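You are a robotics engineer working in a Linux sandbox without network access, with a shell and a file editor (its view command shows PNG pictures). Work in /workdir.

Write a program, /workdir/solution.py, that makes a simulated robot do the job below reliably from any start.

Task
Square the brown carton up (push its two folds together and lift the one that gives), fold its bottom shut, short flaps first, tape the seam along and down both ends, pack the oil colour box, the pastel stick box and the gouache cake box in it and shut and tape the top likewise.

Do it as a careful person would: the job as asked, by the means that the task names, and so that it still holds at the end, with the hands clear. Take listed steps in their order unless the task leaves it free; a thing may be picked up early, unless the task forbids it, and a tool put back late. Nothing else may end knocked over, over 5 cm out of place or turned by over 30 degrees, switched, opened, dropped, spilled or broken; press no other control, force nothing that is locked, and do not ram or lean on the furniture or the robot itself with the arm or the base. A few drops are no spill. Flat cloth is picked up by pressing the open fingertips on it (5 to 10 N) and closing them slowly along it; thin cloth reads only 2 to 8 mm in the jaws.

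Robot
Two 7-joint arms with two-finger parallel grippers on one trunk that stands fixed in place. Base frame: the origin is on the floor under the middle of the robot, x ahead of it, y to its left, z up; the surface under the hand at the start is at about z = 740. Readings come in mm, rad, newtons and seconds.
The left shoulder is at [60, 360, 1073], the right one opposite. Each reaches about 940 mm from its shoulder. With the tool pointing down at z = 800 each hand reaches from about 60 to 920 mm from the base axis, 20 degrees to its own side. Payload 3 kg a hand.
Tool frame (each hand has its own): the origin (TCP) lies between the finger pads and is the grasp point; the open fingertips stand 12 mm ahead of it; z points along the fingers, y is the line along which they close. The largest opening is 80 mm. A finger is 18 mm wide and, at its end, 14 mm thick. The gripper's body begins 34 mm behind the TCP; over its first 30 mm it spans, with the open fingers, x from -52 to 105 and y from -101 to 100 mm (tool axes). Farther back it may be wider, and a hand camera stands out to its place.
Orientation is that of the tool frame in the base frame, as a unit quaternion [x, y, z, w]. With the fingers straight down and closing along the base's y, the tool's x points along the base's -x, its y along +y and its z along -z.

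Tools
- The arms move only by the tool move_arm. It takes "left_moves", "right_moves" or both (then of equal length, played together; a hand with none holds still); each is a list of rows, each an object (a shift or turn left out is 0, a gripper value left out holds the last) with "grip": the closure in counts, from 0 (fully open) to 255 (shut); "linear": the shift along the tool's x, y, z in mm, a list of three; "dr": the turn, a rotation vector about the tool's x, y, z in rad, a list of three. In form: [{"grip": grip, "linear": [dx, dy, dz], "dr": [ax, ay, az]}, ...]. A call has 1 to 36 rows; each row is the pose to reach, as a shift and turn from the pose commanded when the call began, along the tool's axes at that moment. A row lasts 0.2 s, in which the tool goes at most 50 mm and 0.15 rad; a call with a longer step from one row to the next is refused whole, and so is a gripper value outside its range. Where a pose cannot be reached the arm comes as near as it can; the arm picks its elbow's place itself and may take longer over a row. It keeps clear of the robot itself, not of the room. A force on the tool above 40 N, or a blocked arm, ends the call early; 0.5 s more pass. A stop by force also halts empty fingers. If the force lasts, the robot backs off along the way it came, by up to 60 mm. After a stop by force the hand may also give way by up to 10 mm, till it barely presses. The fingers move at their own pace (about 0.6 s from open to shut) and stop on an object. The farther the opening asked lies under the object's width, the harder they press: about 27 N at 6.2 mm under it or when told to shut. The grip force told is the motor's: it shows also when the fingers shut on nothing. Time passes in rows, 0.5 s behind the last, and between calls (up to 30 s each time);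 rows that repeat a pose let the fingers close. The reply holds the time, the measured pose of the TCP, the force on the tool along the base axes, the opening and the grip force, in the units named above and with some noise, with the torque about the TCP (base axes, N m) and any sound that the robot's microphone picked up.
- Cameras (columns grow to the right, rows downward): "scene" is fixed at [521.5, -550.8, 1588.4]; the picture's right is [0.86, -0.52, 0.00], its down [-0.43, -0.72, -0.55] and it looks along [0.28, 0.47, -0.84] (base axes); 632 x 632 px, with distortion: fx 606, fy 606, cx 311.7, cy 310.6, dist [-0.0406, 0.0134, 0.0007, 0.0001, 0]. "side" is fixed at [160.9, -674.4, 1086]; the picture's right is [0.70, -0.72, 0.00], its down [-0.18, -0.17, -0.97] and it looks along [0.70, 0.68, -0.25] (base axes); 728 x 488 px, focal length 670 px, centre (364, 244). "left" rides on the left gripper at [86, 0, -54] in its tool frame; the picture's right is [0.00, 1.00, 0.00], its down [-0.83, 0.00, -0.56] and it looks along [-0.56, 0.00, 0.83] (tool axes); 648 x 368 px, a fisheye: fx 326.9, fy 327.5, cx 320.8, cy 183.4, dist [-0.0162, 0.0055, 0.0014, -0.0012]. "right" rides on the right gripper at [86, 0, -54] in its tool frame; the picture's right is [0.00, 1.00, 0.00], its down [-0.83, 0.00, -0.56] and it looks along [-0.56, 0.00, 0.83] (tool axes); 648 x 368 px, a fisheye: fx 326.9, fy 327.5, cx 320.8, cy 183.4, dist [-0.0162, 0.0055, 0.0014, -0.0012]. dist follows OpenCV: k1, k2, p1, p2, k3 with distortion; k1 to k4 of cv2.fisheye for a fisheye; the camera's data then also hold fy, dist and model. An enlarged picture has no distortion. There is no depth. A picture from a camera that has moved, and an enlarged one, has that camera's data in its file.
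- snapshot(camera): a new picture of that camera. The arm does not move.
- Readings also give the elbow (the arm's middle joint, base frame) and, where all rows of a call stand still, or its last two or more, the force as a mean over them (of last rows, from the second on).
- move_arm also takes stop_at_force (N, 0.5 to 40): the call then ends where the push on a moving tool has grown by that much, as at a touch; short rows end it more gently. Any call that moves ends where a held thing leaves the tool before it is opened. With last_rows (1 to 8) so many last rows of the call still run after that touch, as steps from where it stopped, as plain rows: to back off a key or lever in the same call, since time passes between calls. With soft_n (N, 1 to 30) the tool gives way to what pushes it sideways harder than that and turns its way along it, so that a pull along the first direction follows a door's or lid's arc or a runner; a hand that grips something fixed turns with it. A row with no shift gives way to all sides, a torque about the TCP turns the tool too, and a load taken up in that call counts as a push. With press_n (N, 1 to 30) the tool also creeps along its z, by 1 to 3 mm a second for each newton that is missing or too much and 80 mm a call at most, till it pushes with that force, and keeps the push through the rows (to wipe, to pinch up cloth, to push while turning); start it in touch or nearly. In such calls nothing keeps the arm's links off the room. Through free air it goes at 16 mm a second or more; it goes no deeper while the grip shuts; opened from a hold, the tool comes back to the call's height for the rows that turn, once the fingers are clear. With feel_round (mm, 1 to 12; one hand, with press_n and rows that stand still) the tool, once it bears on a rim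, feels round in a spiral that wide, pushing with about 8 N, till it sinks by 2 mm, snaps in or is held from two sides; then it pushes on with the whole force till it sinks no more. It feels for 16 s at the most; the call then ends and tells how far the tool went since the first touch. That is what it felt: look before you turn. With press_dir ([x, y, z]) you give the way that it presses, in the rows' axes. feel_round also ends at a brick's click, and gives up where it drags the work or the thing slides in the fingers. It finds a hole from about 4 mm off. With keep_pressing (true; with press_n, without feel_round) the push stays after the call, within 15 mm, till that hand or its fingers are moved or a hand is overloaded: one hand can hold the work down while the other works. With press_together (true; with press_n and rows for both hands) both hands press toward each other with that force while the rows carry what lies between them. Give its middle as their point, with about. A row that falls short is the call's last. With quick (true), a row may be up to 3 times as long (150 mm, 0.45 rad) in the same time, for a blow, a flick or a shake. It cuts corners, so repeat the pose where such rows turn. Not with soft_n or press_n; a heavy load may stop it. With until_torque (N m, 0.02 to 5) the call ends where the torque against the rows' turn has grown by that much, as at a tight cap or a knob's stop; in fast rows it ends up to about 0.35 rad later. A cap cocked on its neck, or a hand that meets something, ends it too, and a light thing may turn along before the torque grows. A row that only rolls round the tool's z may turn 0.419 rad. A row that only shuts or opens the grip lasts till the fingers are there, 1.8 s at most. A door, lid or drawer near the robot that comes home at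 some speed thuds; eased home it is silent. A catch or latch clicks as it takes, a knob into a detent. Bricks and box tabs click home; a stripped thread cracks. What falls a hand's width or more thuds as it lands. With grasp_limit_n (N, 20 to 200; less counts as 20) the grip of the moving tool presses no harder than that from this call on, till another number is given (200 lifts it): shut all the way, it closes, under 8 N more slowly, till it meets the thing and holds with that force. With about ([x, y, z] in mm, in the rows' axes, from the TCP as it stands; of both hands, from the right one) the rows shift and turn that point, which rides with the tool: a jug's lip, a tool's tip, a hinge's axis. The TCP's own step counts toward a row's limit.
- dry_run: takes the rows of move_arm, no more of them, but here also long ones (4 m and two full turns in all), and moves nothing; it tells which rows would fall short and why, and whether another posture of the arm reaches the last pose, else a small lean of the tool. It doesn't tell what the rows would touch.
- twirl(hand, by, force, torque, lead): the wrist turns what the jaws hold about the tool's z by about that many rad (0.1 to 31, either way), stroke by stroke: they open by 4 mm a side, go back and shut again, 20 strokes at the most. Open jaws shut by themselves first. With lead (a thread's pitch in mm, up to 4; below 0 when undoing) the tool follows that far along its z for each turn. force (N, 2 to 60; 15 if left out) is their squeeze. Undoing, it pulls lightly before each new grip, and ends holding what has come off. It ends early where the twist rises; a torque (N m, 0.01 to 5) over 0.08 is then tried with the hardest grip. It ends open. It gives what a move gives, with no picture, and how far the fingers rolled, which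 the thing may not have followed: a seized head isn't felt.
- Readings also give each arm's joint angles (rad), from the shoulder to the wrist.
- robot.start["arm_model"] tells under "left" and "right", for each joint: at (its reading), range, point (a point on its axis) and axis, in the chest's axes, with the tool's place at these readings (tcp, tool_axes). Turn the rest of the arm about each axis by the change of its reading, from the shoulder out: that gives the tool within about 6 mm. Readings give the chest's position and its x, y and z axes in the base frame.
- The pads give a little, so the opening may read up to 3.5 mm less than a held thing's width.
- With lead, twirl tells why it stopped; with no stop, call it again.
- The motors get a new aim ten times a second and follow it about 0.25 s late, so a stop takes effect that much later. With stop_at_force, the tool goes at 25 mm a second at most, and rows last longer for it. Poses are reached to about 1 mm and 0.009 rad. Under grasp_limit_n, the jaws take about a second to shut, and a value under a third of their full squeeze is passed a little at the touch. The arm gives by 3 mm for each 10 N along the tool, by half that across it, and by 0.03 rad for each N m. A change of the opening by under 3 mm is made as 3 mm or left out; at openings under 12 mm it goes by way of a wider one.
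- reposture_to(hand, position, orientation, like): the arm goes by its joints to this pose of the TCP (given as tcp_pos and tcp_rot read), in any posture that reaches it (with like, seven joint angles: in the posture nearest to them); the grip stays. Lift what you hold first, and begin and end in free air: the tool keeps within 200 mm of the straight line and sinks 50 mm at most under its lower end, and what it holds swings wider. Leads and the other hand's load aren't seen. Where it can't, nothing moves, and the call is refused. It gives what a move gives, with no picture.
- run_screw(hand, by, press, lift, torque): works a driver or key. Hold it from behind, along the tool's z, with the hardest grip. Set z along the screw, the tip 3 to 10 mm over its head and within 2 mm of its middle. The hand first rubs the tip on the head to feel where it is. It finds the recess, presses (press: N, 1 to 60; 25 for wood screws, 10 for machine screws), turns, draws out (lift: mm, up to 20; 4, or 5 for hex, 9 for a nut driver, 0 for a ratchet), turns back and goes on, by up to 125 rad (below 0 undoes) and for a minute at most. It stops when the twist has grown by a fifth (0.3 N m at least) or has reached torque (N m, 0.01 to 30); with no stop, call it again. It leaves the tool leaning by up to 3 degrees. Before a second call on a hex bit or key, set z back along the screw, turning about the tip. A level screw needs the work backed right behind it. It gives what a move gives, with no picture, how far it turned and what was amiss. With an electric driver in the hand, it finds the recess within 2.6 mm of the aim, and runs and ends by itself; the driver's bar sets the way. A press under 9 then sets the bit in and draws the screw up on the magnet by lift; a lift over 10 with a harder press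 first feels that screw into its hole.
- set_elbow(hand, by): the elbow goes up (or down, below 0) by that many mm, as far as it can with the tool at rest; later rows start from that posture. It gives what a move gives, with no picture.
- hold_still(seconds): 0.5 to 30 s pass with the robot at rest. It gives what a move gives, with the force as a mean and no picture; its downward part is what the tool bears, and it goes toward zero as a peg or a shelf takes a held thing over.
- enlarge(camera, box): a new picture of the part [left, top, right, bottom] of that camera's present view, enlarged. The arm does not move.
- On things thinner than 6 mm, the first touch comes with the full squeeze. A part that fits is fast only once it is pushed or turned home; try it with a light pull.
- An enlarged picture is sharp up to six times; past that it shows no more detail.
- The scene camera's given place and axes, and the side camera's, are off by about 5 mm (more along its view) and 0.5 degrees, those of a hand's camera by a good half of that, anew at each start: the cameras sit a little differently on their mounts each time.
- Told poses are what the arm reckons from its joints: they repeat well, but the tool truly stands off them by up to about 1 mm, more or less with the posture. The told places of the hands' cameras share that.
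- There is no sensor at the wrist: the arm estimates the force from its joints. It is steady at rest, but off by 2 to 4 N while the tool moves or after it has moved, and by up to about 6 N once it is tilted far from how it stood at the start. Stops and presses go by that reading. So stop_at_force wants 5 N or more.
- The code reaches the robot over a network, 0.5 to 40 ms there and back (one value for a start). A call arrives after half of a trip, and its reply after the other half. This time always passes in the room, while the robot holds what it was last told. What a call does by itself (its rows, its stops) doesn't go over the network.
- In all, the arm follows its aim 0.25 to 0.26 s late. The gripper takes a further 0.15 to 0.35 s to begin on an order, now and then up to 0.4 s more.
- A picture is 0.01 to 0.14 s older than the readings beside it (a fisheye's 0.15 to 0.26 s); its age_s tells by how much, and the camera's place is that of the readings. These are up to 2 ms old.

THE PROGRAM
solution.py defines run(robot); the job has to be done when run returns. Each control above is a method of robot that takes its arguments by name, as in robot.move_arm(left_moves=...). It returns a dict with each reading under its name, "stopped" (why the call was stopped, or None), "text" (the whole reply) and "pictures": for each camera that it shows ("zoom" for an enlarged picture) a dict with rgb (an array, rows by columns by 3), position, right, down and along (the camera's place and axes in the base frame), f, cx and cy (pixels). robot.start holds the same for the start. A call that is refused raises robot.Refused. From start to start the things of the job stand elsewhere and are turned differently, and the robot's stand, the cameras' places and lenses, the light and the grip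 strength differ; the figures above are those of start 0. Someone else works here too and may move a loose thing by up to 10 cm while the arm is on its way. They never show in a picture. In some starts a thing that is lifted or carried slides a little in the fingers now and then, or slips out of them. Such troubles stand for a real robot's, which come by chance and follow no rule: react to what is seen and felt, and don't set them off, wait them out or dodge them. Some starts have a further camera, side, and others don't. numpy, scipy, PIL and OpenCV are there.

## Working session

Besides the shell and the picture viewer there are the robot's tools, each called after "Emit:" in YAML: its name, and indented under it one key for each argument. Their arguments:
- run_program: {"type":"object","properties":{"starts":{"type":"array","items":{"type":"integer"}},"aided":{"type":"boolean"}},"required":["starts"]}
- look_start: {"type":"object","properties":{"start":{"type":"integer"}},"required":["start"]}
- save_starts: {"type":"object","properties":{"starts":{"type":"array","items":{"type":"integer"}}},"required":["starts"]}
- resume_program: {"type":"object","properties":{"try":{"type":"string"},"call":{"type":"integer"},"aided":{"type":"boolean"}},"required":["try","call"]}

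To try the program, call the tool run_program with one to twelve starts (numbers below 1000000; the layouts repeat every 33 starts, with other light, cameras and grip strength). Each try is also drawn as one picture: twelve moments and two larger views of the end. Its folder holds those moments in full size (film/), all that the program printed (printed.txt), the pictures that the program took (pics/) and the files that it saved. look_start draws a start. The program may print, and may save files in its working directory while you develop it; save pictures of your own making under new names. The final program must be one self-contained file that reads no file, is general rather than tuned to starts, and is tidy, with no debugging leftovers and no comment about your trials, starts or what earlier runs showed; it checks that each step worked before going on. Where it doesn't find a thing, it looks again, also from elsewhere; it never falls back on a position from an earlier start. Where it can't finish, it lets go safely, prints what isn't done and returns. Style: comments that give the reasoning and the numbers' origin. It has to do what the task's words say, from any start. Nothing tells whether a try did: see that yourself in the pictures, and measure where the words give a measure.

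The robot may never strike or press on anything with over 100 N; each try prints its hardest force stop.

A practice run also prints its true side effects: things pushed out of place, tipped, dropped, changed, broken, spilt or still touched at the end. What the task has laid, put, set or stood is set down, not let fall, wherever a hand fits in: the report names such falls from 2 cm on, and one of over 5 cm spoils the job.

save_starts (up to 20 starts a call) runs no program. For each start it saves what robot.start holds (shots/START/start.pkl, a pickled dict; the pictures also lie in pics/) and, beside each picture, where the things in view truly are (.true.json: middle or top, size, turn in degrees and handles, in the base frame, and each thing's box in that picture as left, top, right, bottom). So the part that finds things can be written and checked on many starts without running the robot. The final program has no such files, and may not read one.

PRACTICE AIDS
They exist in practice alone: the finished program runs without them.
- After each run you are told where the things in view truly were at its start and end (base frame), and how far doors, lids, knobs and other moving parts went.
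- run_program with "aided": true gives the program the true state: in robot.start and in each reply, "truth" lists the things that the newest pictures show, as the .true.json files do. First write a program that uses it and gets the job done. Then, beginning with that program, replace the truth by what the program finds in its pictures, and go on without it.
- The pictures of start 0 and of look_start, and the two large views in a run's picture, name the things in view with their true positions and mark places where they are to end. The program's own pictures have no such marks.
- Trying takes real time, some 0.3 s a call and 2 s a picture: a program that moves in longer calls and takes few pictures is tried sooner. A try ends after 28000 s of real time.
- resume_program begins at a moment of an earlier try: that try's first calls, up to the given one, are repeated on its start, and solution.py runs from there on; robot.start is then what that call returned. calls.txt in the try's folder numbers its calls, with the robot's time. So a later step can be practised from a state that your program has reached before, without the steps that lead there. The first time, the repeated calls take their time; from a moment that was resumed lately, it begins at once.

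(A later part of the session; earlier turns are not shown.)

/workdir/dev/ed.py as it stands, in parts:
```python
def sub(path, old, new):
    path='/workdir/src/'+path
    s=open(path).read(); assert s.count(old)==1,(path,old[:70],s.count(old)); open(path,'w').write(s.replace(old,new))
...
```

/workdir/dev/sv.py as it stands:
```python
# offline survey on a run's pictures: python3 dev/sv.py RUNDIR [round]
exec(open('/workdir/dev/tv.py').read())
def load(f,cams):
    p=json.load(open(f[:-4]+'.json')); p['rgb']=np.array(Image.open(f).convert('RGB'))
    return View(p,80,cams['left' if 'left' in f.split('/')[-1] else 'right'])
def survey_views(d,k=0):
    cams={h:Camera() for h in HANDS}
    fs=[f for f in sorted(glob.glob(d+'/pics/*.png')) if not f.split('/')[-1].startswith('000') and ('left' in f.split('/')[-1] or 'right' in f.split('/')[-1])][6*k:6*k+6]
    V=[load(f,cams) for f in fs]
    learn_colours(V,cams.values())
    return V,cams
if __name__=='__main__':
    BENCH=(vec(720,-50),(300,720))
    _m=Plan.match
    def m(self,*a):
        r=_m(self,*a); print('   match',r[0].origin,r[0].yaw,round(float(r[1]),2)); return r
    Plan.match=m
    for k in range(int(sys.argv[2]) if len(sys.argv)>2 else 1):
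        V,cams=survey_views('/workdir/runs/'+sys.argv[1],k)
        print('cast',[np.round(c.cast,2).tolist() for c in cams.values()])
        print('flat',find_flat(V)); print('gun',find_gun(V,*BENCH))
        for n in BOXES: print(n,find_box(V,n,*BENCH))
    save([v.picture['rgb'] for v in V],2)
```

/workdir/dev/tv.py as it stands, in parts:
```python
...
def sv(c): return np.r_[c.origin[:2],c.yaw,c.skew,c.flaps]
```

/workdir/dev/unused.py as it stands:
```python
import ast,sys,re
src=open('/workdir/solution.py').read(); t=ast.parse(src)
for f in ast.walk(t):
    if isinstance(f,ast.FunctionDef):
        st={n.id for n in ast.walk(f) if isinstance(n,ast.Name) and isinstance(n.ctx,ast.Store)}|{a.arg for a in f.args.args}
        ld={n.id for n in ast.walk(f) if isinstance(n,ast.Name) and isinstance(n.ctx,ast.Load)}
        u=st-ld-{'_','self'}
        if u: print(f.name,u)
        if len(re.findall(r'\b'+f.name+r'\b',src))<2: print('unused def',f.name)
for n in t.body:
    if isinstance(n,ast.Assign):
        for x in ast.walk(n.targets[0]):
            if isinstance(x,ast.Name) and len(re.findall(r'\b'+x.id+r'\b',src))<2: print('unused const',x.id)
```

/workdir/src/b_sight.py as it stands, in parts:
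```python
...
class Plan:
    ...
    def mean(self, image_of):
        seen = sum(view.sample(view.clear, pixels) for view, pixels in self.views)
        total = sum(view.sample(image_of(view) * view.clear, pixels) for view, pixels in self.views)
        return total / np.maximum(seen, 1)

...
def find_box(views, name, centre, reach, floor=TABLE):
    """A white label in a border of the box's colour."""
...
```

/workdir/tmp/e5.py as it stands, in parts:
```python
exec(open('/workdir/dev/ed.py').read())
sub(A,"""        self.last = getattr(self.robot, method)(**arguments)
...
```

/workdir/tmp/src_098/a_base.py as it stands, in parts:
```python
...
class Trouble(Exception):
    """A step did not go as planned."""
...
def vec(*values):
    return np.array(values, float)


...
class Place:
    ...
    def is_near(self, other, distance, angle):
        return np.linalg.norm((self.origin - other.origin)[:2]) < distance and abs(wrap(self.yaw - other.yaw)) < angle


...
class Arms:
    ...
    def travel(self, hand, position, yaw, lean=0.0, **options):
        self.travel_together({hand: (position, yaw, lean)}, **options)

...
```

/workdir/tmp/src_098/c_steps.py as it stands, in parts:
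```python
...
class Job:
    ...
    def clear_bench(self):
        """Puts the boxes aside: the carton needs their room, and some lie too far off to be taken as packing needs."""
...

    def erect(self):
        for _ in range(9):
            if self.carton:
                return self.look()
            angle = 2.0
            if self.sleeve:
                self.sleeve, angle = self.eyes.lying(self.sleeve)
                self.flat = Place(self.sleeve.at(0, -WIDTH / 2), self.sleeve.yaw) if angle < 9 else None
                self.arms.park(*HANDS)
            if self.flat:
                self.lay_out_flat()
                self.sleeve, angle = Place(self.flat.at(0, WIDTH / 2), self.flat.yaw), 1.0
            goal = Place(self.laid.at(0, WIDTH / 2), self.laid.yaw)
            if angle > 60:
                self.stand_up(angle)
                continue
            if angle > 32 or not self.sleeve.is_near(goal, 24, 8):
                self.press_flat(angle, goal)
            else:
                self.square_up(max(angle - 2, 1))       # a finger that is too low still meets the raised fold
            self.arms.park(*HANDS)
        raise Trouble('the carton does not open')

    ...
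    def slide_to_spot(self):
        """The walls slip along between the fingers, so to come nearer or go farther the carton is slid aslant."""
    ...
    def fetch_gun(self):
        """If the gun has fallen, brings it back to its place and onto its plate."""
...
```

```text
truly, at the end (base frame, mm): brown carton middle [638.0, 57.0, 790.0], turned -6.0 degrees; oil colour box middle [632.0, -19.0, 758.0], turned -96.0 degrees; brown carton inside top [630.0, -20.0, 748.0], turned -6.0 degrees; pastel stick box middle [632.0, -18.0, 786.0], turned 83.0 degrees; gouache cake box middle [632.0, -18.0, 810.0], turned -96.0 degrees; brown carton back top flap middle [626.0, -58.0, 838.0], turned to 90.3 degrees (shut 90.0, open 0.0); brown carton back wall middle [622.0, -96.0, 790.0], turned to 90.3 degrees (shut 90.0, open 0.0); red tape gun middle [705.0, -566.0, 769.0], turned 10.0 degrees
truly, parts that move: brown carton back bottom flap turns from 90 (shut) to 0 (open) degrees: 0 at the start, -1.9 to 90.3 on the way, 90 at the end; brown carton right bottom flap turns from 90 (shut) to 0 (open) degrees: -0 at the start, -0 to 118.9 on the way, 89.7 at the end; brown carton back wall turns from 90 (shut) to 0 (open) degrees: 178 at the start, 47.1 to 178 on the way, 90.3 at the end; brown carton right wall turns from 90 (shut) to 0 (open) degrees: 2 at the start, 2 to 132.9 on the way, 89.7 at the end; brown carton front bottom flap turns from 90 (shut) to 0 (open) degrees: 0 at the start, -6 to 90.3 on the way, 90 at the end; brown carton back top flap turns from 90 (shut) to 0 (open) degrees: 0 at the start, -52.6 to 90.3 on the way, 90.3 at the end; brown carton right top flap turns from 90 (shut) to 0 (open) degrees: -0 at the start, -0 to 115.2 on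 the way, 90 at the end; brown carton left bottom flap turns from 90 (shut) to 0 (open) degrees: 0 at the start, 0 to 119.2 on the way, 89.7 at the end
The oil colour box slipped from the left hand.
The carton is packed, shut and taped.

start 542: the program ran to its end; ended at 1260 s after 722 calls; force stops 0; side effects: none; picture: runs/098_start542/film.png
truly, at the start (base frame, mm): brown carton middle [712.0, -216.0, 742.0], turned -86.0 degrees; oil colour box middle [726.0, 108.0, 755.0], turned -153.0 degrees; brown carton inside top [670.0, -219.0, 818.0], turned -86.0 degrees; pastel stick box middle [736.0, -27.0, 753.0], turned -96.0 degrees; gouache cake box middle [878.0, -162.0, 751.0], turned 97.0 degrees; brown carton back bottom flap middle [637.0, -372.0, 751.0], turned to 0.0 degrees (shut 90.0, open 0.0); brown carton right bottom flap middle [644.0, -407.0, 744.0], turned to -0.0 degrees (shut 90.0, open 0.0); brown carton front bottom flap middle [626.0, -222.0, 742.0], turned to 0.0 degrees (shut 90.0, open 0.0); brown carton left bottom flap middle [628.0, -187.0, 748.0], turned to 0.0 degrees (shut 90.0, open 0.0); brown carton back wall middle [723.0, -365.0, 751.0], turned to 178.0 degrees (shut 90.0, open 0.0); brown carton right wall middle [726.0, -401.0, 744.0], turned to 2.0 degrees (shut 90.0, open 0.0); brown carton left wall middle [710.0, -181.0, 748.0], turned to 2.0 degrees (shut 90.0, open 0.0)
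truly, at the end (base frame, mm): brown carton middle [685.0, 24.0, 790.0], turned -6.0 degrees; oil colour box middle [681.0, -54.0, 758.0], turned 84.0 degrees; brown carton inside top [677.0, -52.0, 748.0], turned -6.0 degrees; pastel stick box middle [682.0, -49.0, 786.0], turned 84.0 degrees; gouache cake box middle [682.0, -51.0, 810.0], turned 84.0 degrees; brown carton back top flap middle [675.0, -91.0, 838.0], turned to 90.3 degrees (shut 90.0, open 0.0); brown carton back wall middle [670.0, -129.0, 790.0], turned to 90.8 degrees (shut 90.0, open 0.0); brown carton left top flap middle [605.0, -44.0, 834.0], turned to 90.0 degrees (shut 90.0, open 0.0)
truly, parts that move: brown carton back bottom flap turns from 90 (shut) to 0 (open) degrees: 0 at the start, -2 to 90.3 on the way, 90 at the end; brown carton right bottom flap turns from 90 (shut) to 0 (open) degrees: -0 at the start, -0 to 121.5 on the way, 89.7 at the end; brown carton front bottom flap turns from 90 (shut) to 0 (open) degrees: 0 at the start, -5.2 to 90.3 on the way, 90 at the end; brown carton left bottom flap turns from 90 (shut) to 0 (open) degrees: 0 at the start, 0 to 115 on the way, 89.7 at the end; brown carton back wall turns from 90 (shut) to 0 (open) degrees: 178 at the start, 47.1 to 178 on the way, 90.8 at the end; brown carton right wall turns from 90 (shut) to 0 (open) degrees: 2 at the start, 2 to 132.9 on the way, 89.2 at the end; brown carton left wall turns from 90 (shut) to 0 (open) degrees: 2 at the start, 2 to 132.9 on the way, 89.2 at the end; brown carton left top flap turns from 90 (shut) to 0 (open) degrees: 0 at the start, 0 to 112.7 on the way, 90 at the end
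The carton is packed, shut and taped.

start 543: the program ran to its end; ended at 855 s after 487 calls; force stops 0; side effects: none; picture: runs/098_start543/film.png
truly, at the start (base frame, mm): brown carton middle [625.0, -235.0, 742.0], turned -90.0 degrees; oil colour box middle [531.0, 9.0, 755.0], turned -130.0 degrees; brown carton inside top [583.0, -235.0, 818.0], turned -90.0 degrees; pastel stick box middle [669.0, 82.0, 753.0], turned -31.0 degrees; gouache cake box middle [752.0, 0.0, 751.0], turned 1.0 degrees; brown carton back bottom flap middle [539.0, -385.0, 751.0], turned to 0.0 degrees (shut 90.0, open 0.0); brown carton right bottom flap middle [542.0, -420.0, 744.0], turned to -0.0 degrees (shut 90.0, open 0.0); brown carton front bottom flap middle [539.0, -235.0, 742.0], turned to 0.0 degrees (shut 90.0, open 0.0); brown carton left bottom flap middle [543.0, -200.0, 748.0], turned to 0.0 degrees (shut 90.0, open 0.0); brown carton back wall middle [625.0, -385.0, 751.0], turned to 178.0 degrees (shut 90.0, open 0.0); brown carton right wall middle [625.0, -420.0, 744.0], turned to 2.0 degrees (shut 90.0, open 0.0); brown carton left wall middle [625.0, -200.0, 748.0], turned to 2.0 degrees (shut 90.0, open 0.0); brown carton back top flap middle [711.0, -385.0, 751.0], turned to 0.0 degrees (shut 90.0, open 0.0); brown carton right top flap middle [707.0, -420.0, 744.0], turned to -0.0 degrees (shut 90.0, open 0.0); brown carton front top flap middle [711.0, -235.0, 742.0], turned to 0.0 degrees (shut 90.0, open 0.0); brown carton left top flap middle [707.0, -200.0, 748.0], turned to 0.0 degrees (shut 90.0, open 0.0)
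truly, at the end (base frame, mm): brown carton middle [630.0, 59.0, 790.0], turned -5.0 degrees; oil colour box middle [623.0, -17.0, 758.0], turned -96.0 degrees; brown carton inside top [623.0, -17.0, 748.0], turned -5.0 degrees; pastel stick box middle [623.0, -18.0, 786.0], turned 85.0 degrees; gouache cake box middle [623.0, -20.0, 810.0], turned 84.0 degrees; brown carton back top flap middle [621.0, -56.0, 838.0], turned to 90.3 degrees (shut 90.0, open 0.0); brown carton back wall middle [618.0, -94.0, 790.0], turned to 90.8 degrees (shut 90.0, open 0.0); red tape gun middle [650.0, -617.0, 769.0], turned 5.0 degrees
truly, parts that move: brown carton back bottom flap turns from 90 (shut) to 0 (open) degrees: 0 at the start, -1.9 to 90.3 on the way, 90 at the end; brown carton right bottom flap turns from 90 (shut) to 0 (open) degrees: -0 at the start, -0 to 120 on the way, 89.7 at the end; brown carton front bottom flap turns from 90 (shut) to 0 (open) degrees: 0 at the start, -3.5 to 90.3 on the way, 90 at the end; brown carton left bottom flap turns from 90 (shut) to 0 (open) degrees: 0 at the start, 0 to 113.9 on the way, 89.7 at the end; brown carton back wall turns from 90 (shut) to 0 (open) degrees: 178 at the start, 47.4 to 178 on the way, 90.8 at the end; brown carton right wall turns from 90 (shut) to 0 (open) degrees: 2 at the start, 2 to 132.6 on the way, 89.2 at the end; brown carton left wall turns from 90 (shut) to 0 (open) degrees: 2 at the start, 2 to 132.6 on the way, 89.2 at the end; brown carton back top flap turns from 90 (shut) to 0 (open) degrees: 0 at the start, -51.1 to 90.3 on the way, 90.3 at the end
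The carton is packed, shut and taped.

start 544: the program ran to its end; ended at 1209 s after 680 calls; force stops 0; side effects: none; picture: runs/098_start544/film.png
truly, at the start (base frame, mm): brown carton middle [675.0, -235.0, 742.0], turned -90.0 degrees; oil colour box middle [600.0, -10.0, 755.0], turned -86.0 degrees; brown carton inside top [633.0, -235.0, 818.0], turned -90.0 degrees; pastel stick box middle [683.0, 18.0, 753.0], turned -107.0 degrees; gouache cake box middle [852.0, -90.0, 751.0], turned 97.0 degrees; brown carton back bottom flap middle [589.0, -385.0, 751.0], turned to 0.0 degrees (shut 90.0, open 0.0); brown carton right bottom flap middle [593.0, -420.0, 744.0], turned to -0.0 degrees (shut 90.0, open 0.0); brown carton front bottom flap middle [589.0, -235.0, 742.0], turned to 0.0 degrees (shut 90.0, open 0.0); brown carton left bottom flap middle [593.0, -200.0, 748.0], turned to 0.0 degrees (shut 90.0, open 0.0); brown carton back wall middle [675.0, -385.0, 751.0], turned to 178.0 degrees (shut 90.0, open 0.0); brown carton right wall middle [675.0, -420.0, 744.0], turned to 2.0 degrees (shut 90.0, open 0.0); brown carton left wall middle [675.0, -200.0, 748.0], turned to 2.0 degrees (shut 90.0, open 0.0); brown carton back top flap middle [761.0, -385.0, 751.0], turned to 0.0 degrees (shut 90.0, open 0.0); brown carton right top flap middle [757.0, -420.0, 744.0], turned to -0.0 degrees (shut 90.0, open 0.0); brown carton left top flap middle [757.0, -200.0, 748.0], turned to 0.0 degrees (shut 90.0, open 0.0)
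truly, at the end (base frame, mm): brown carton middle [639.0, 56.0, 790.0], turned -6.0 degrees; oil colour box middle [635.0, -22.0, 758.0], turned -96.0 degrees; pastel stick box middle [634.0, -18.0, 786.0], turned 84.0 degrees; gouache cake box middle [634.0, -21.0, 810.0], turned 84.0 degrees; brown carton back top flap middle [628.0, -59.0, 838.0], turned to 90.3 degrees (shut 90.0, open 0.0); brown carton back wall middle [624.0, -97.0, 790.0], turned to 90.8 degrees (shut 90.0, open 0.0)
truly, parts that move: brown carton back bottom flap turns from 90 (shut) to 0 (open) degrees: 0 at the start, -1.9 to 90.3 on the way, 90 at the end; brown carton right bottom flap turns from 90 (shut) to 0 (open) degrees: -0 at the start, -0 to 121.6 on the way, 89.7 at the end; brown carton front bottom flap turns from 90 (shut) to 0 (open) degrees: 0 at the start, -5.3 to 90.3 on the way, 90 at the end; brown carton left bottom flap turns from 90 (shut) to 0 (open) degrees: 0 at the start, 0 to 117.9 on the way, 89.7 at the end; brown carton back wall turns from 90 (shut) to 0 (open) degrees: 178 at the start, 47.7 to 178 on the way, 90.8 at the end; brown carton right wall turns from 90 (shut) to 0 (open) degrees: 2 at the start, 2 to 132.3 on the way, 89.2 at the end; brown carton left wall turns from 90 (shut) to 0 (open) degrees: 2 at the start, 2 to 132.3 on the way, 89.2 at the end; brown carton back top flap turns from 90 (shut) to 0 (open) degrees: 0 at the start, -52.7 to 90.3 on the way, 90.3 at the end
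The carton is packed, shut and taped.

start 545: the program ran to its end; ended at 859 s after 497 calls; force stops 0; side effects: none; picture: runs/098_start545/film.png
truly, at the start (base frame, mm): brown carton middle [727.0, -173.0, 742.0], turned -89.0 degrees; oil colour box middle [649.0, 97.0, 755.0], turned -76.0 degrees; brown carton inside top [685.0, -174.0, 818.0], turned -89.0 degrees; pastel stick box middle [771.0, 123.0, 753.0], turned -89.0 degrees; gouache cake box middle [867.0, 87.0, 751.0], turned -114.0 degrees; brown carton back bottom flap middle [644.0, -324.0, 751.0], turned to 0.0 degrees (shut 90.0, open 0.0); brown carton right bottom flap middle [648.0, -359.0, 744.0], turned to -0.0 degrees (shut 90.0, open 0.0); brown carton front bottom flap middle [641.0, -174.0, 742.0], turned to 0.0 degrees (shut 90.0, open 0.0); brown carton back wall middle [730.0, -323.0, 751.0], turned to 178.0 degrees (shut 90.0, open 0.0); brown carton left bottom flap middle [644.0, -139.0, 748.0], turned to 0.0 degrees (shut 90.0, open 0.0); brown carton right wall middle [731.0, -358.0, 744.0], turned to 2.0 degrees (shut 90.0, open 0.0); brown carton left wall middle [726.0, -138.0, 748.0], turned to 2.0 degrees (shut 90.0, open 0.0); red tape gun middle [704.0, -516.0, 769.0], turned 10.0 degrees; brown carton back top flap middle [816.0, -321.0, 751.0], turned to 0.0 degrees (shut 90.0, open 0.0); brown carton right top flap middle [813.0, -356.0, 744.0], turned to -0.0 degrees (shut 90.0, open 0.0); brown carton front top flap middle [813.0, -171.0, 742.0], turned to 0.0 degrees (shut 90.0, open 0.0)
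truly, at the end (base frame, mm): brown carton middle [633.0, 57.0, 790.0], turned -6.0 degrees; oil colour box middle [628.0, -18.0, 758.0], turned 84.0 degrees; brown carton inside top [625.0, -19.0, 748.0], turned -6.0 degrees; pastel stick box middle [628.0, -18.0, 786.0], turned 84.0 degrees; gouache cake box middle [627.0, -20.0, 810.0], turned -96.0 degrees; red tape gun middle [702.0, -510.0, 769.0], turned 4.0 degrees; brown carton back top flap middle [623.0, -58.0, 838.0], turned to 90.3 degrees (shut 90.0, open 0.0); brown carton back wall middle [620.0, -96.0, 790.0], turned to 90.9 degrees (shut 90.0, open 0.0)
truly, parts that move: brown carton back bottom flap turns from 90 (shut) to 0 (open) degrees: 0 at the start, -1.9 to 90.3 on the way, 90 at the end; brown carton right bottom flap turns from 90 (shut) to 0 (open) degrees: -0 at the start, -0 to 121.2 on the way, 89.7 at the end; brown carton front bottom flap turns from 90 (shut) to 0 (open) degrees: 0 at the start, -2.4 to 90.3 on the way, 90 at the end; brown carton back wall turns from 90 (shut) to 0 (open) degrees: 178 at the start, 47.3 to 178 on the way, 90.9 at the end; brown carton left bottom flap turns from 90 (shut) to 0 (open) degrees: 0 at the start, 0 to 114.3 on the way, 89.7 at the end; brown carton right wall turns from 90 (shut) to 0 (open) degrees: 2 at the start, 2 to 132.7 on the way, 89.1 at the end; brown carton left wall turns from 90 (shut) to 0 (open) degrees: 2 at the start, 2 to 132.7 on the way, 89.1 at the end; brown carton back top flap turns from 90 (shut) to 0 (open) degrees: 0 at the start, -52.2 to 90.3 on the way, 90.3 at the end
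The carton is packed, shut and taped.

start 546: the program ran to its end; ended at 875 s after 512 calls; force stops 0; side effects: none; picture: runs/098_start546/film.png
truly, at the start (base frame, mm): brown carton middle [598.0, -237.0, 742.0], turned -17.0 degrees; oil colour box middle [773.0, 143.0, 755.0], turned -133.0 degrees; brown carton inside top [585.0, -278.0, 818.0], turned -17.0 degrees; pastel stick box middle [550.0, 136.0, 753.0], turned -157.0 degrees; gouache cake box middle [696.0, 22.0, 751.0], turned 19.0 degrees; brown carton left bottom flap middle [540.0, -306.0, 748.0], turned to 0.0 degrees (shut 90.0, open 0.0); brown carton front bottom flap middle [572.0, -320.0, 742.0], turned to 0.0 degrees (shut 90.0, open 0.0); brown carton left wall middle [565.0, -227.0, 748.0], turned to 2.0 degrees (shut 90.0, open 0.0); brown carton back bottom flap middle [715.0, -365.0, 751.0], turned to 0.0 degrees (shut 90.0, open 0.0); red tape gun middle [654.0, -516.0, 769.0], turned 10.0 degrees; brown carton left top flap middle [589.0, -148.0, 748.0], turned to 0.0 degrees (shut 90.0, open 0.0); brown carton front top flap middle [624.0, -155.0, 742.0], turned to 0.0 degrees (shut 90.0, open 0.0); brown carton back wall middle [741.0, -282.0, 751.0], turned to 178.0 degrees (shut 90.0, open 0.0); brown carton right bottom flap middle [750.0, -372.0, 744.0], turned to -0.0 degrees (shut 90.0, open 0.0); brown carton back top flap middle [767.0, -200.0, 751.0], turned to 0.0 degrees (shut 90.0, open 0.0)
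truly, at the end (base frame, mm): brown carton middle [636.0, 58.0, 790.0], turned -6.0 degrees; oil colour box middle [629.0, -21.0, 758.0], turned -96.0 degrees; brown carton inside top [628.0, -19.0, 748.0], turned -6.0 degrees; pastel stick box middle [628.0, -20.0, 786.0], turned -96.0 degrees; gouache cake box middle [629.0, -20.0, 810.0], turned 84.0 degrees; red tape gun middle [662.0, -513.0, 769.0], turned 4.0 degrees; brown carton back top flap middle [627.0, -58.0, 838.0], turned to 90.3 degrees (shut 90.0, open 0.0); brown carton back wall middle [623.0, -96.0, 790.0], turned to 91.0 degrees (shut 90.0, open 0.0)
truly, parts that move: brown carton left bottom flap turns from 90 (shut) to 0 (open) degrees: 0 at the start, 0 to 116.9 on the way, 89.7 at the end; brown carton front bottom flap turns from 90 (shut) to 0 (open) degrees: 0 at the start, -4.2 to 90.3 on the way, 90 at the end; brown carton left wall turns from 90 (shut) to 0 (open) degrees: 2 at the start, 2 to 133.1 on the way, 89 at the end; brown carton back bottom flap turns from 90 (shut) to 0 (open) degrees: 0 at the start, -1.9 to 90.3 on the way, 90 at the end; brown carton left top flap turns from 90 (shut) to 0 (open) degrees: 0 at the start, 0 to 117.7 on the way, 90 at the end; brown carton front top flap turns from 90 (shut) to 0 (open) degrees: 0 at the start, -52.4 to 90.3 on the way, 90.3 at the end; brown carton back wall turns from 90 (shut) to 0 (open) degrees: 178 at the start, 46.9 to 178 on the way, 91 at the end; brown carton right bottom flap turns from 90 (shut) to 0 (open) degrees: -0 at the start, -0 to 119 on the way, 89.7 at the end
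The pastel stick box slipped from the left hand.
The carton is packed, shut and taped.
```

```bash
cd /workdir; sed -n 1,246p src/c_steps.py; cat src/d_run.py
```

```text
# ---------------------------------------------------------------- room on the bench

def outline(place, length, width, spacing=8.0):
    """Points all over a rectangle."""
    x, y = np.meshgrid(*(np.linspace(-s / 2, s / 2, int(s / spacing) + 2) for s in (length, width)))
    return place.origin + np.column_stack([x.ravel(), y.ravel(), 0 * x.ravel()]) @ place.turn.T


def clearance(points, rectangles):
    """The least distance, seen from above, from the points to any (place, length, width)."""
    gaps = [np.linalg.norm(np.maximum(np.abs(place.local(points)[:, :2]) - vec(length, width) / 2, 0), axis=1).min()
            for place, length, width in rectangles]
    return min(gaps, default=1e3)


PACK_LEAN = 22.0       # at this lean the hand, 166 across camera and motor, passes between the spread flaps
PACK_OFFSET = 9.0      # and this far toward its camera from the carton's middle it has equal room on both sides
SHELF = 250.0          # boxes wait left of this y, clear of the flat carton and of the hands that turn it over


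class Job:
    """The steps of the task. Each looks before it acts and checks what it did."""

    def __init__(self, robot):
        self.arms = Arms(robot)
        self.eyes = Eyes(robot, self.arms)
        self.edge = self.left_end = self.spot = self.laid = self.ready = None
        self.flat = self.sleeve = self.carton = None      # the carton while it is flat, lies open, stands
        self.gun = self.gun_astray = None                 # the gun's own place, and where to look if it is not there
        self.boxes = {}                                   # those that are not packed yet
        self.squeeze = 19.0                               # mm by which each hand pushes into its fold: about 28 N
        self.passes = 0                                   # of the gun over the seam at hand
        self.doubts = []                                  # what was given up on, for the report

    def survey(self):
        self.edge, self.left_end, self.flat, self.gun, self.boxes = self.eyes.survey()
        # The carton is to stand near the front edge, away from the instruction card, and about 670 from the right
        # shoulder: that arm has to reach its far end, and to have room for the gun before its near one.
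        x = max(self.edge + 123, 628)
        self.spot = Place(vec(x, np.interp(x, (628, 673), (-20, -52)), 0), -6.0)
        self.laid = Place(vec(max(self.edge + 115, 660), -12, TABLE), 0.0)       # flat, with one fold before each hand
        # The gun is raised and laid down here. If it slips it topples about 200 onward, which is still within reach.
        self.ready = Place(vec(max(self.edge + 90, 640), -470, GUN_LEVEL), 10.0)

    def back_off(self):
        """Sets down what the hands hold and takes them out of the way, so that a step can begin afresh."""
        arms = self.arms
        if self.gun and self.gun_astray is self.gun:
            self.gun_astray = Place(arms.aim['right'][0], 0.0)
        for hand in HANDS:
            if arms.holding[hand] == 'gun':
                with suppress(Trouble):
                    arms.shift(hand, max(self.carton.origin[2] + 260 - arms.aim[hand][0][2], 0) * UP, step=25)
                    self.return_gun()
            if arms.holding[hand]:
                with suppress(Trouble):
                    arms.shift(hand, (TABLE + 14 - arms.aim[hand][0][2]) * UP, step=5, until_force=7)
                arms.holding[hand] = None
                arms.grip(hand, min(arms.opening(hand) + 25, 80))
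            # Straight up if it can: flaps that rise with the fingers would go along sideways.
            with suppress(Trouble):
                back = -arms.aim[hand][1][:, 2]
                arms.shift(hand, 70 * (UP if back[2] > 0.6 else back), step=12)
            with suppress(Trouble):
                arms.park(hand)

    # ------------------------------------------------------------ boxes

    def obstacles(self, but):
        things = [(place, *BOXES[name][:2]) for name, place in self.boxes.items() if name != but]
        return things + ([(self.flat, *FLAT_SIZE)] if self.flat else [])

    def box_grasp(self, name, lean, offsets):
        """The left hand's grasp across a box with most room for the fingers: (position, yaw, room), or None."""
        box, (_, width, _) = self.boxes[name], BOXES[name]
        best = None
        for yaw in (box.yaw, box.yaw + 180):
            joint = wrap(yaw - bearing(box.origin - SHOULDER['left']), -45)
            for offset in offsets:
                hand = Place(Place(box.origin, yaw).at(-offset, 0, -3), yaw)     # pads on the upper 15 mm of the box
                if not -198 < joint < 108 or not all(
                        in_reach('left', hand.at(0, 0, z), pointing_down(yaw, lean)) for z in (0, 100)):
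                    continue
                fingers = np.vstack([outline(Place(hand.at(0, s * (width / 2 + 19), 0), yaw), 22, 20) for s in (-1, 1)])
                room = clearance(fingers, self.obstacles(name))
                score = min(room, 8) - 0.1 * abs(offset) - 0.005 * abs(joint + 90)
                if best is None or score > best[0]:
                    best = (score, hand.origin, yaw, room)
        return best and best[1:]

    def any_grasp(self, name):
        for lean in (0.0, PACK_LEAN):
            grasp = self.box_grasp(name, lean, (0, 12, -12, 24, -24))
            if grasp and grasp[2] > 2:
                return lean, (0, 12, -12, 24, -24)
        return None

    def hold_gently(self, width):
        """Shuts the left hand to just under a box's width, which is gentler on the paints than any force limit."""
        for under in (4, 7.5):            # the deeper one is for a box that has given
            self.arms.grip('left', width - under, limit=20)
            if self.arms.last['left_grasp_force'] > 5:
                return self.arms.opening('left') < width + 2
        return False

    def pick(self, name, lean, offsets):
        """Lifts a box with the left hand. Tells how the hand's yaw and place relate to the box; None if it failed."""
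        arms, (_, width, _) = self.arms, BOXES[name]
        for _ in range(4):
            grasp = self.box_grasp(name, lean, offsets)
            if not grasp:
                return None
            position, yaw, _ = grasp
            arms.travel('left', position + 100 * UP, yaw, lean, opening=width + 20)
            expected, self.boxes[name] = self.boxes[name], self.eyes.box(name, self.boxes[name])
            if np.linalg.norm(self.boxes[name].origin - expected.origin) < 15:
                break
        grasp = self.box_grasp(name, lean, offsets)
        if not grasp or grasp[2] < 1:
            return None
        position, yaw, _ = grasp
        arms.trim('left')
        arms.travel('left', position + 32 * UP, yaw, lean)
        if not arms.go('left', (position, None), step=10, until_force=10):
            if self.hold_gently(width):
                arms.holding['left'] = name
                with suppress(Slipped):
                    arms.go('left', (position + 45 * UP, None), step=15)
                    return Place(self.boxes[name].origin, yaw).local(position)
            arms.grip('left', width + 20)
        arms.go('left', (position + 100 * UP, None))
        self.boxes[name] = self.eyes.box(name, self.boxes[name])
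        return None

    def release(self, name, position):
        """Lowers the held box the last bit, gently in case it sits lower in the fingers than thought, and lets go."""
        self.arms.go('left', (position, None), step=5, until_force=7)
        self.arms.holding['left'] = None
        self.arms.grip('left', BOXES[name][1] + 14)

    def shelf_place(self, name):
        """The nearest place on the left that leaves room round the box for the open fingers."""
        length, width, height = BOXES[name]
        gap = self.left_end + 10          # the next bench, which is as high, begins 20 from this one
        places = [Place(vec(x, y, TABLE + height), 0.0) for y in np.arange(SHELF + 5, SHELF + 300, 10)
                  for x in np.arange(self.edge + 85, 795, 20) if abs(y - gap) > width / 2 + 2]
        for place in places:
            if clearance(outline(place, length - 20, width + 60), self.obstacles(name)) > 22:
                return place
        raise Trouble(f'there is no room to put the {name} aside')

    def is_shelved(self, name):
        box = self.boxes[name]
        grasp = self.box_grasp(name, PACK_LEAN, (PACK_OFFSET,))
        return outline(box, *BOXES[name][:2])[:, 1].min() > SHELF - 35 and grasp and grasp[2] > 5

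    def shelve(self, name, lean, offsets):
        held = self.pick(name, lean, offsets)
        if held is None:
            return
        target = self.shelf_place(name)
        yaw = 180.0 if lean or wrap(self.arms.yaw('left') + 90, 45) < 0 else 0.0
        position = Place(target.origin, yaw).at(*held)
        try:
            self.arms.travel('left', position + 45 * UP, yaw, lean)
            self.arms.go('left', (position + 12 * UP, None), step=20)
            self.release(name, position)
            self.boxes[name] = target
        except Slipped:
            self.boxes[name] = Place(self.arms.pose('left')[0] * vec(1, 1, 0) + target.origin[2] * UP, 0.0)
        self.arms.go('left', (self.arms.aim['left'][0] * vec(1, 1, 0) + 870 * UP, None), opening=80)
        self.boxes[name] = self.eyes.box(name, self.boxes[name])

    @staticmethod
    def fingertip(point, heading):
        """The shut fingers' tip on a point, leaning back by 40 degrees, which reaches 90 farther than upright ones."""
        rotation = pointing_down(heading + 180, 40)
        return point - TIP * rotation[:, 2] + FINGER * rotation[:, 0], rotation

    def drag(self, hand, begin, end, heading, press=3.5):
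        """Slides a thing by a point on its top. 3.5 mm give about 8 N; the fingers' friction is twice the bench's."""
        arms = self.arms
        arms.travel(hand, self.fingertip(begin + 25 * UP, heading)[0], heading + 180, 40, opening=2)
        arms.trim(hand)
        for point, above, step in ((begin, 6, 8), (begin, -press, 2.5), (end, -press, 15), (end, 30, 20)):
            arms.go(hand, self.fingertip(point + above * UP, heading), step=step)

    def draw_nearer(self, name):
        """Slides a box that cannot be grasped toward the left shoulder, or out of a jam, under a leaning fingertip."""
        arms, box = self.arms, self.boxes[name]

        def plan():
            others, options, size = self.obstacles(name), [], BOXES[name][:2]
            for hand in HANDS:
                heading = bearing(box.origin - SHOULDER[hand])
                # The finger goes on its middle if it can, else as near to its nearest corner as there is room.
                corner = box.turn @ (np.sign(box.local(SHOULDER[hand])) * vec(size[0] / 2 - 18, size[1] / 2 - 13, 0))
                offset = 0 * corner if in_reach(hand, *self.fingertip(box.origin, heading)) else corner
                if not in_reach(hand, *self.fingertip(box.origin + offset, heading)):
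                    continue
                start_gap = min(clearance(outline(box, *size), others), 6)
                for direction in range(0, 360, 15):
                    for distance in range(15, 200, 15):
                        end = Place(Place(box.origin, direction).at(distance, 0), box.yaw)
                        points = outline(end, *size)
                        gap = clearance(points, others)
                        if (gap < max(start_gap, 1) or not in_reach(hand, *self.fingertip(end.origin + offset, heading))
                                or points[:, 0].min() < self.edge + 15 or end.origin[0] > box.origin[0] + 5):
                            break
                        far = np.linalg.norm((end.origin - SHOULDER['left'])[:2])
                        options.append((max(far, 745) - 2 * min(gap, 45) + 0.05 * distance + 20 * (hand == 'right'),
                                        hand, heading, offset, end))
            if not options:
                raise Trouble(f'the {name} can be neither grasped nor slid')
            return min(options, key=lambda option: option[0])[1:]

        hand, heading, offset, _ = plan()
        arms.park('left' if hand == 'right' else 'right')
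        arms.travel(hand, Place(box.origin + offset, heading).at(-80, 0, 110), heading + 180, 20, opening=80)
        box = self.boxes[name] = self.eyes.box(name, box, hand)
        planned, heading, offset, end = plan()
        if planned == hand:
            self.drag(hand, box.origin + offset, end.origin + offset, heading)
            arms.travel(hand, Place(end.origin + offset, heading).at(-80, 0, 110), heading + 180, 20, opening=80)
            self.boxes[name] = self.eyes.box(name, end, hand)
        if hand == 'right':
            arms.park('right')

    def clear_bench(self):
        """Puts the boxes aside: the carton needs their room, and some lie too far off to be taken as packing needs."""
        for _ in range(14):
            waiting = sorted((name for name in self.boxes if not self.is_shelved(name)),
                             key=lambda name: np.linalg.norm(self.boxes[name].origin - SHOULDER['left']))
            if not waiting:
                return self.arms.park('left')
            ready = [name for name in waiting if self.any_grasp(name)]
            if ready:
                self.shelve(ready[0], *self.any_grasp(ready[0]))
            else:
                self.draw_nearer(waiting[0])
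        raise Trouble('the boxes could not be put aside')

    # ------------------------------------------------------------ from flat to standing



def run(robot):
    job = Job(robot)
    steps = [('finding the things', job.survey),
             ('making room', job.clear_bench),
             ('squaring the carton up', job.erect),
             ('shutting and taping its bottom', job.shut_and_tape),
             ('turning it over', job.turn_over),
             ('packing the boxes', job.pack),
             ('shutting and taping its top', job.shut_and_tape),
             ('putting the tape gun back', job.fetch_gun)]
    for index, (name, step) in enumerate(steps):
        for attempt in range(8):
            try:
                if attempt and job.carton:
                    job.look()
                step()
                break
            except Trouble as trouble:
                print(f'While {name}: {trouble}')
                job.back_off()
        else:
            job.doubts += [name for name, _ in steps[index:]]
            break
    print('Not done: ' + '; '.join(job.doubts) + '.' if job.doubts else 'The carton is packed, shut and taped.')
```

View /workdir/runs/098_start537/film.png

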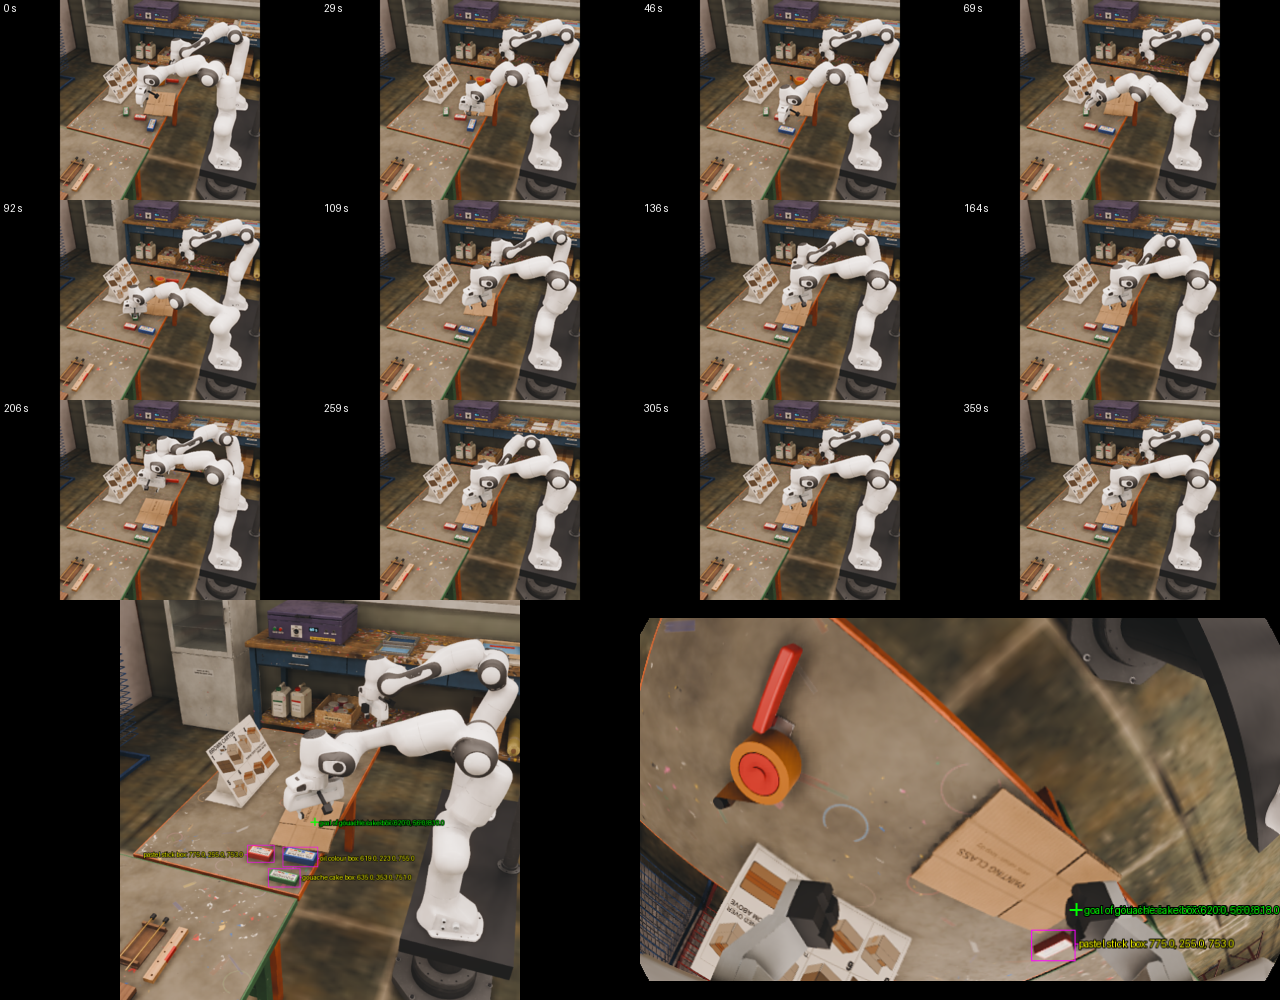

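```bash
cd /workdir && python3 - <<'E'
exec(open('/workdir/dev/sv.py').read().split("if __name__")[0])
d='/workdir/runs/098_start537'
V,cams=survey_views(d)
for f in sorted(glob.glob(d+'/pics/*.png')):
    n=f.split('/')[-1]
    if not ('left' in n or 'right' in n) or not 14<int(n[:3])<150: continue
    v=load(f,cams); b=find_box([v],'oil colour box',vec(680,200),(200,200))
    print(n, v.position, None if b is None else (b.origin[:2],round(b.yaw)))
E
grep -n "def pack" -A 62 src/c_steps.py; grep -n "def turn_over" -A 12 src/c_steps.py; grep -n "self.boxes\|clear_bench" src/c_steps.py | sed -n 22,60p
```

```text
015_right.png [ 639.6 -347.  1134. ] (array([624.6, 178.5]), -83)
024_left.png [605.4 263.3 922.6] (array([617.5, 182.9]), -81)
038_left.png [549.9 255.1 924.1] (array([633.7, 250.4]), 0)
042_left.png [828.3 134.5 917.9] (array([638. , 256.5]), 1)
055_left.png [862.2 255.8 925. ] (array([640.2, 257.9]), 0)
061_left.png [856.5 113.3 952.9] None
071_left.png [757.9 143.3 953.1] (array([639.6, 256.5]), 0)
075_left.png [763.3 187.4 913.7] None
089_left.png [549.9 354.3 924.3] (array([634.1, 251.4]), 0)
096_right.png [ 444.7 -156.  1133.6] (array([632.4, 248.7]), -1)
106_right.png [ 448.4  -14.  1132.8] (array([631.6, 250. ]), 0)
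120_left.png [ 599.8  315.2 1173.7] (array([612.8, 226.7]), 1)
121_right.png [ 616.8 -138.4 1173.5] (array([620.2, 220.5]), 1)
129_right.png [ 453.8  -15.2 1134.2] (array([613.4, 219.1]), 1)
145_left.png [ 599.5  314.1 1174.4] (array([613.2, 226.6]), 1)
146_right.png [ 616.  -139.  1173.3] (array([620.5, 219.7]), 1)
916:    def pack(self):
917-        """Piles the boxes across the carton's middle: there the hand fits in, and the short flaps swing past them."""
918-        for _ in range(16):
919-            if not self.boxes:
920-                return self.centre()
921-            name = next(iter(self.boxes))
922-            floor = TABLE + CARD + sum(size[2] for other, size in BOXES.items() if other not in self.boxes)
923-            if self.carton.flaps[2:].max() > -17:
924-                self.spread_long_flaps()
925-            elif not self.is_shelved(name):
926-                self.clear_bench()
927-            else:
928-                if self.put_in(name, floor):
929-                    del self.boxes[name]
930-                self.look()
931-        raise Trouble('the boxes could not be packed')
841:    def turn_over(self):
842-        """Squeezes the long walls between both open hands and rolls the carton end over end."""
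843-        if self.carton.origin[2] == RIM_UPRIGHT:
844-            return
845-        self.fetch_gun()
846-        self.slide_to_spot()
847-        arms, carton, before = self.arms, self.carton, 849.0
848-        after = RIM_INVERTED + CARD / 2 + TABLE - before
849-
850-        def palm(hand, place, height, roll, slope, out):
851-            side = OUTWARD[hand]
852-            # Camera below at first, above in the end; the wrist slopes up either way, to keep the arm off the bench.
853-            rotation = rot('y', roll) @ pointing_down(-90 * side, -90) @ rot('y', slope if roll < 90 else -slope)
921:            name = next(iter(self.boxes))
922:            floor = TABLE + CARD + sum(size[2] for other, size in BOXES.items() if other not in self.boxes)
926:                self.clear_bench()
929:                    del self.boxes[name]
```

```bash
cd /workdir && grep -n "^BOXES\|^FINGER\|^RIM_\|^FLAT_SIZE" src/a_base.py | cut -c1-170; sed -n 853,882p src/c_steps.py; grep -n "def slide_to_spot" -A 16 src/c_steps.py; python3 - <<'E'
import glob,re
import numpy as np
Y=[]
for f in sorted(glob.glob('runs/0[78][3568]_start*/log.txt')):
    L=[l for l in open(f) if l.startswith('#') and ' flat' in l[:20]]
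    if L: Y.append((f.split('/')[1],len(L),L[-1].strip()[:90]))
print(len(Y)); print(*Y[:3],sep='\n')
E
```

```text
26:FLAT_SIZE = (2 * FLAP + WALL, LENGTH + WIDTH)
27:RIM_UPRIGHT = TABLE + CARD / 2 + WALL        # long flaps' hinges, with the carton on its shut bottom
28:RIM_INVERTED = TABLE + FLAP + 1.0 + WALL     # and with it standing on its open top flaps
31:BOXES = {'oil colour box': (125.0, 52.0, 30.0), 'pastel stick box': (95.0, 50.0, 26.0),
43:FINGER = 9.0                       # half a finger's width
            rotation = rot('y', roll) @ pointing_down(-90 * side, -90) @ rot('y', slope if roll < 90 else -slope)
            point = vec(0, side * (SIDE + CARD / 2 + out + FINGER * cos_sin(slope)[1]), height - place.origin[2])
            return place.pose(point - TIP * rotation[:, 2], rotation)

        arms.travel_together({hand: (carton.at(0, OUTWARD[hand] * 190, 60), carton.yaw - 90 * OUTWARD[hand], -45)
                              for hand in HANDS}, opening=80)
        arms.both(palm, (carton, before + 40, 0, 20, 60), (carton, before, 0, 10, 15))
        arms.trim(*HANDS)
        squeeze = -4.0                 # about 10 N from each side, ten times the carton's weight
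        arms.both(palm, (carton, before, 0, 10, squeeze), step=4)
        # Its corners swing 156 from the fingers' line.
        arms.both(palm, (carton, 915, 0, 0, squeeze), step=15, turn=4)
        arms.both(palm, (carton, 915, 90, 0, squeeze), (carton, 915, 180, 0, squeeze), turn=6)
        arms.both(palm, (self.spot, 860, 180, 10, squeeze), step=15, turn=3)
        arms.both(palm, (self.spot, after + 10, 180, 10, squeeze), step=15)
        arms.both(palm, (self.spot, after - 3, 180, 10, squeeze), step=4)
        arms.both(palm, (self.spot, after, 180, 10, 25), step=8)
        arms.both(palm, (self.spot, 960, 180, 10, 90), (self.spot, 1020, 91, 0, 110), (self.spot, 1020, 0, 50, 110))
        self.carton = Standing(self.spot.origin + RIM_UPRIGHT * UP, self.spot.yaw)
        self.look()

    def spread_long_flaps(self):
        """Bends both long flaps out to 52 at once, so that they stay out at over 20 and let a hand in."""
        arms, carton = self.arms, self.carton

        def spreader(hand, y, z):
            rotation = pointing_down(-90 * OUTWARD[hand], -10)
            return carton.pose(vec(0, OUTWARD[hand] * y, z) - TIP * rotation[:, 2] - FINGER * rotation[:, 0], rotation)

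        arms.travel_together({hand: (spreader(hand, 64, 110)[0], carton.yaw - 90 * OUTWARD[hand], -10)
494:    def slide_to_spot(self):
495-        """The walls slip along between the fingers, so to come nearer or go farther the carton is slid aslant."""
496-        carton, spot = self.carton, self.spot
497-        (ahead, aside, _), slant = spot.local(carton.origin), carton.yaw - spot.yaw
498-        farthest = min(20, 685 - spot.origin[0])       # past x = 685, its far end is out of reach
499-        if not -20 < ahead < farthest or abs(slant) > 25:
500-            slant = slant if abs(slant) > 25 else 40
501-            turned = Place(carton.origin, spot.yaw + slant)
502-            across = turned.at(0, np.clip(ahead / cos_sin(slant)[1], -90, 90))
503-            self.slide_shut(turned, Place(across, turned.yaw), Place(across, spot.yaw), spot)
504-        elif abs(aside) > 12 or abs(slant) > 5:
505-            self.slide_shut(spot)
506-
507-    def turn_round(self):
508-        """Turns the shut carton until its far end is the near one, in two strokes of up to 90 degrees."""
509-        pivot = Place(self.spot.at(-8, 0), 52.0)       # in this slant both arms reach their ends of it equally well
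510-        self.slide_shut(pivot)
0
```

```bash
cd /workdir && python3 - <<'E'
exec(open('/workdir/dev/ed.py').read())
sub(C,"SHELF = 250.0  ","SHELF = 262.0  ")
sub(C,"""        raise Trouble('the boxes could not be put aside')

""","""        raise Trouble('the boxes could not be put aside')

    def keep_clear(self):
        \"\"\"Before the left hand works low beside the waiting boxes, puts back any that has been moved into its way.\"\"\"
        middle = np.mean([box.origin for box in self.boxes.values()], axis=0)
        self.arms.travel('left', middle + vec(-120, 0, 300), 0, opening=80)
        for name, box in self.boxes.items():
            seen = self.eyes.box(name, box)
            if not seen.is_near(box, 12, 360):        # within that, the look from close by was the better one
                self.boxes[name] = seen
        self.clear_bench()

""")
sub(C,"""    def erect(self):
        for _ in range(9):
""","""    def erect(self):
        self.keep_clear()
        for _ in range(9):
""")
sub(C,"""        self.fetch_gun()
        self.slide_to_spot()
        arms, carton, before""","""        self.fetch_gun()
        self.keep_clear()
        self.slide_to_spot()
        arms, carton, before""")
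E
grep -n "def is_near" -A 4 src/a_base.py; grep -n "def slide_shut" -A 34 src/c_steps.py; dev/m && python3 dev/mock.py 063_start18 2>&1| tail -3; G=42 E=550 python3 dev/mock.py 063_start18 2>&1| tail -3
```

```text
120:    def is_near(self, other, distance, angle):
121-        return np.linalg.norm((self.origin - other.origin)[:2]) < distance and abs(wrap(self.yaw - other.yaw)) < angle
122-
123-
124-@dataclass
496:    def slide_shut(self, *way, by_ends=False):
497-        """Slides the carton by its walls, so that the two that are held come to lie along each Place's x in turn."""
498-        carton, goal = self.carton, way[-1]
499-        # 3.5 mm give about 7 N, twice what the packed carton weighs.
500-        self.slide([Place(carton.origin, carton.yaw - 90 * by_ends), *way], END if by_ends else SIDE, -25, 8, 18, 3.5)
501-        origin = vec(*goal.origin[:2], carton.origin[2])
502-        self.carton = Standing(origin, goal.yaw - 90 * by_ends, carton.skew, carton.flaps)
503-        self.look()
504-
505-    def slide_to_spot(self):
506-        """The walls slip along between the fingers, so to come nearer or go farther the carton is slid aslant."""
507-        carton, spot = self.carton, self.spot
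508-        (ahead, aside, _), slant = spot.local(carton.origin), carton.yaw - spot.yaw
509-        farthest = min(20, 685 - spot.origin[0])       # past x = 685, its far end is out of reach
510-        if not -20 < ahead < farthest or abs(slant) > 25:
511-            slant = slant if abs(slant) > 25 else 40
512-            turned = Place(carton.origin, spot.yaw + slant)
513-            across = turned.at(0, np.clip(ahead / cos_sin(slant)[1], -90, 90))
514-            self.slide_shut(turned, Place(across, turned.yaw), Place(across, spot.yaw), spot)
515-        elif abs(aside) > 12 or abs(slant) > 5:
516-            self.slide_shut(spot)
517-
518-    def turn_round(self):
519-        """Turns the shut carton until its far end is the near one, in two strokes of up to 90 degrees."""
520-        pivot = Place(self.spot.at(-8, 0), 52.0)       # in this slant both arms reach their ends of it equally well
521-        self.slide_shut(pivot)
522-        self.slide_shut(pivot, by_ends=True)
523-
524-    def fold_long_flaps(self):
525-        """Folds the long flaps flat, one after the other. They come back to about 50, and keep the short ones down.
526-
527-        They jam on the short flaps' edges unless those lie flat, so the left hand holds both of those down at first.
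528-        Their creases take 0.45 N m, so they too are led by their edges, under about 12 N.
529-        """
530-        arms, carton = self.arms, self.carton
The carton is packed, shut and taped.

mock ended t 851 calls 470
('left', 'put_in', 1842, 'f') 701
('right', 'crease_short_flap', 1369, 'f') 701
mock ended t 871 calls 475
```

```bash
cd /workdir && dev/final; awk 'length>120' solution.py; python3 dev/unused.py; python3 -m py_compile solution.py; cp solution.py tmp/final_099.py; mkdir -p tmp/src_099; cp src/*.py tmp/src_099/
```

```text
unused def __add__
```

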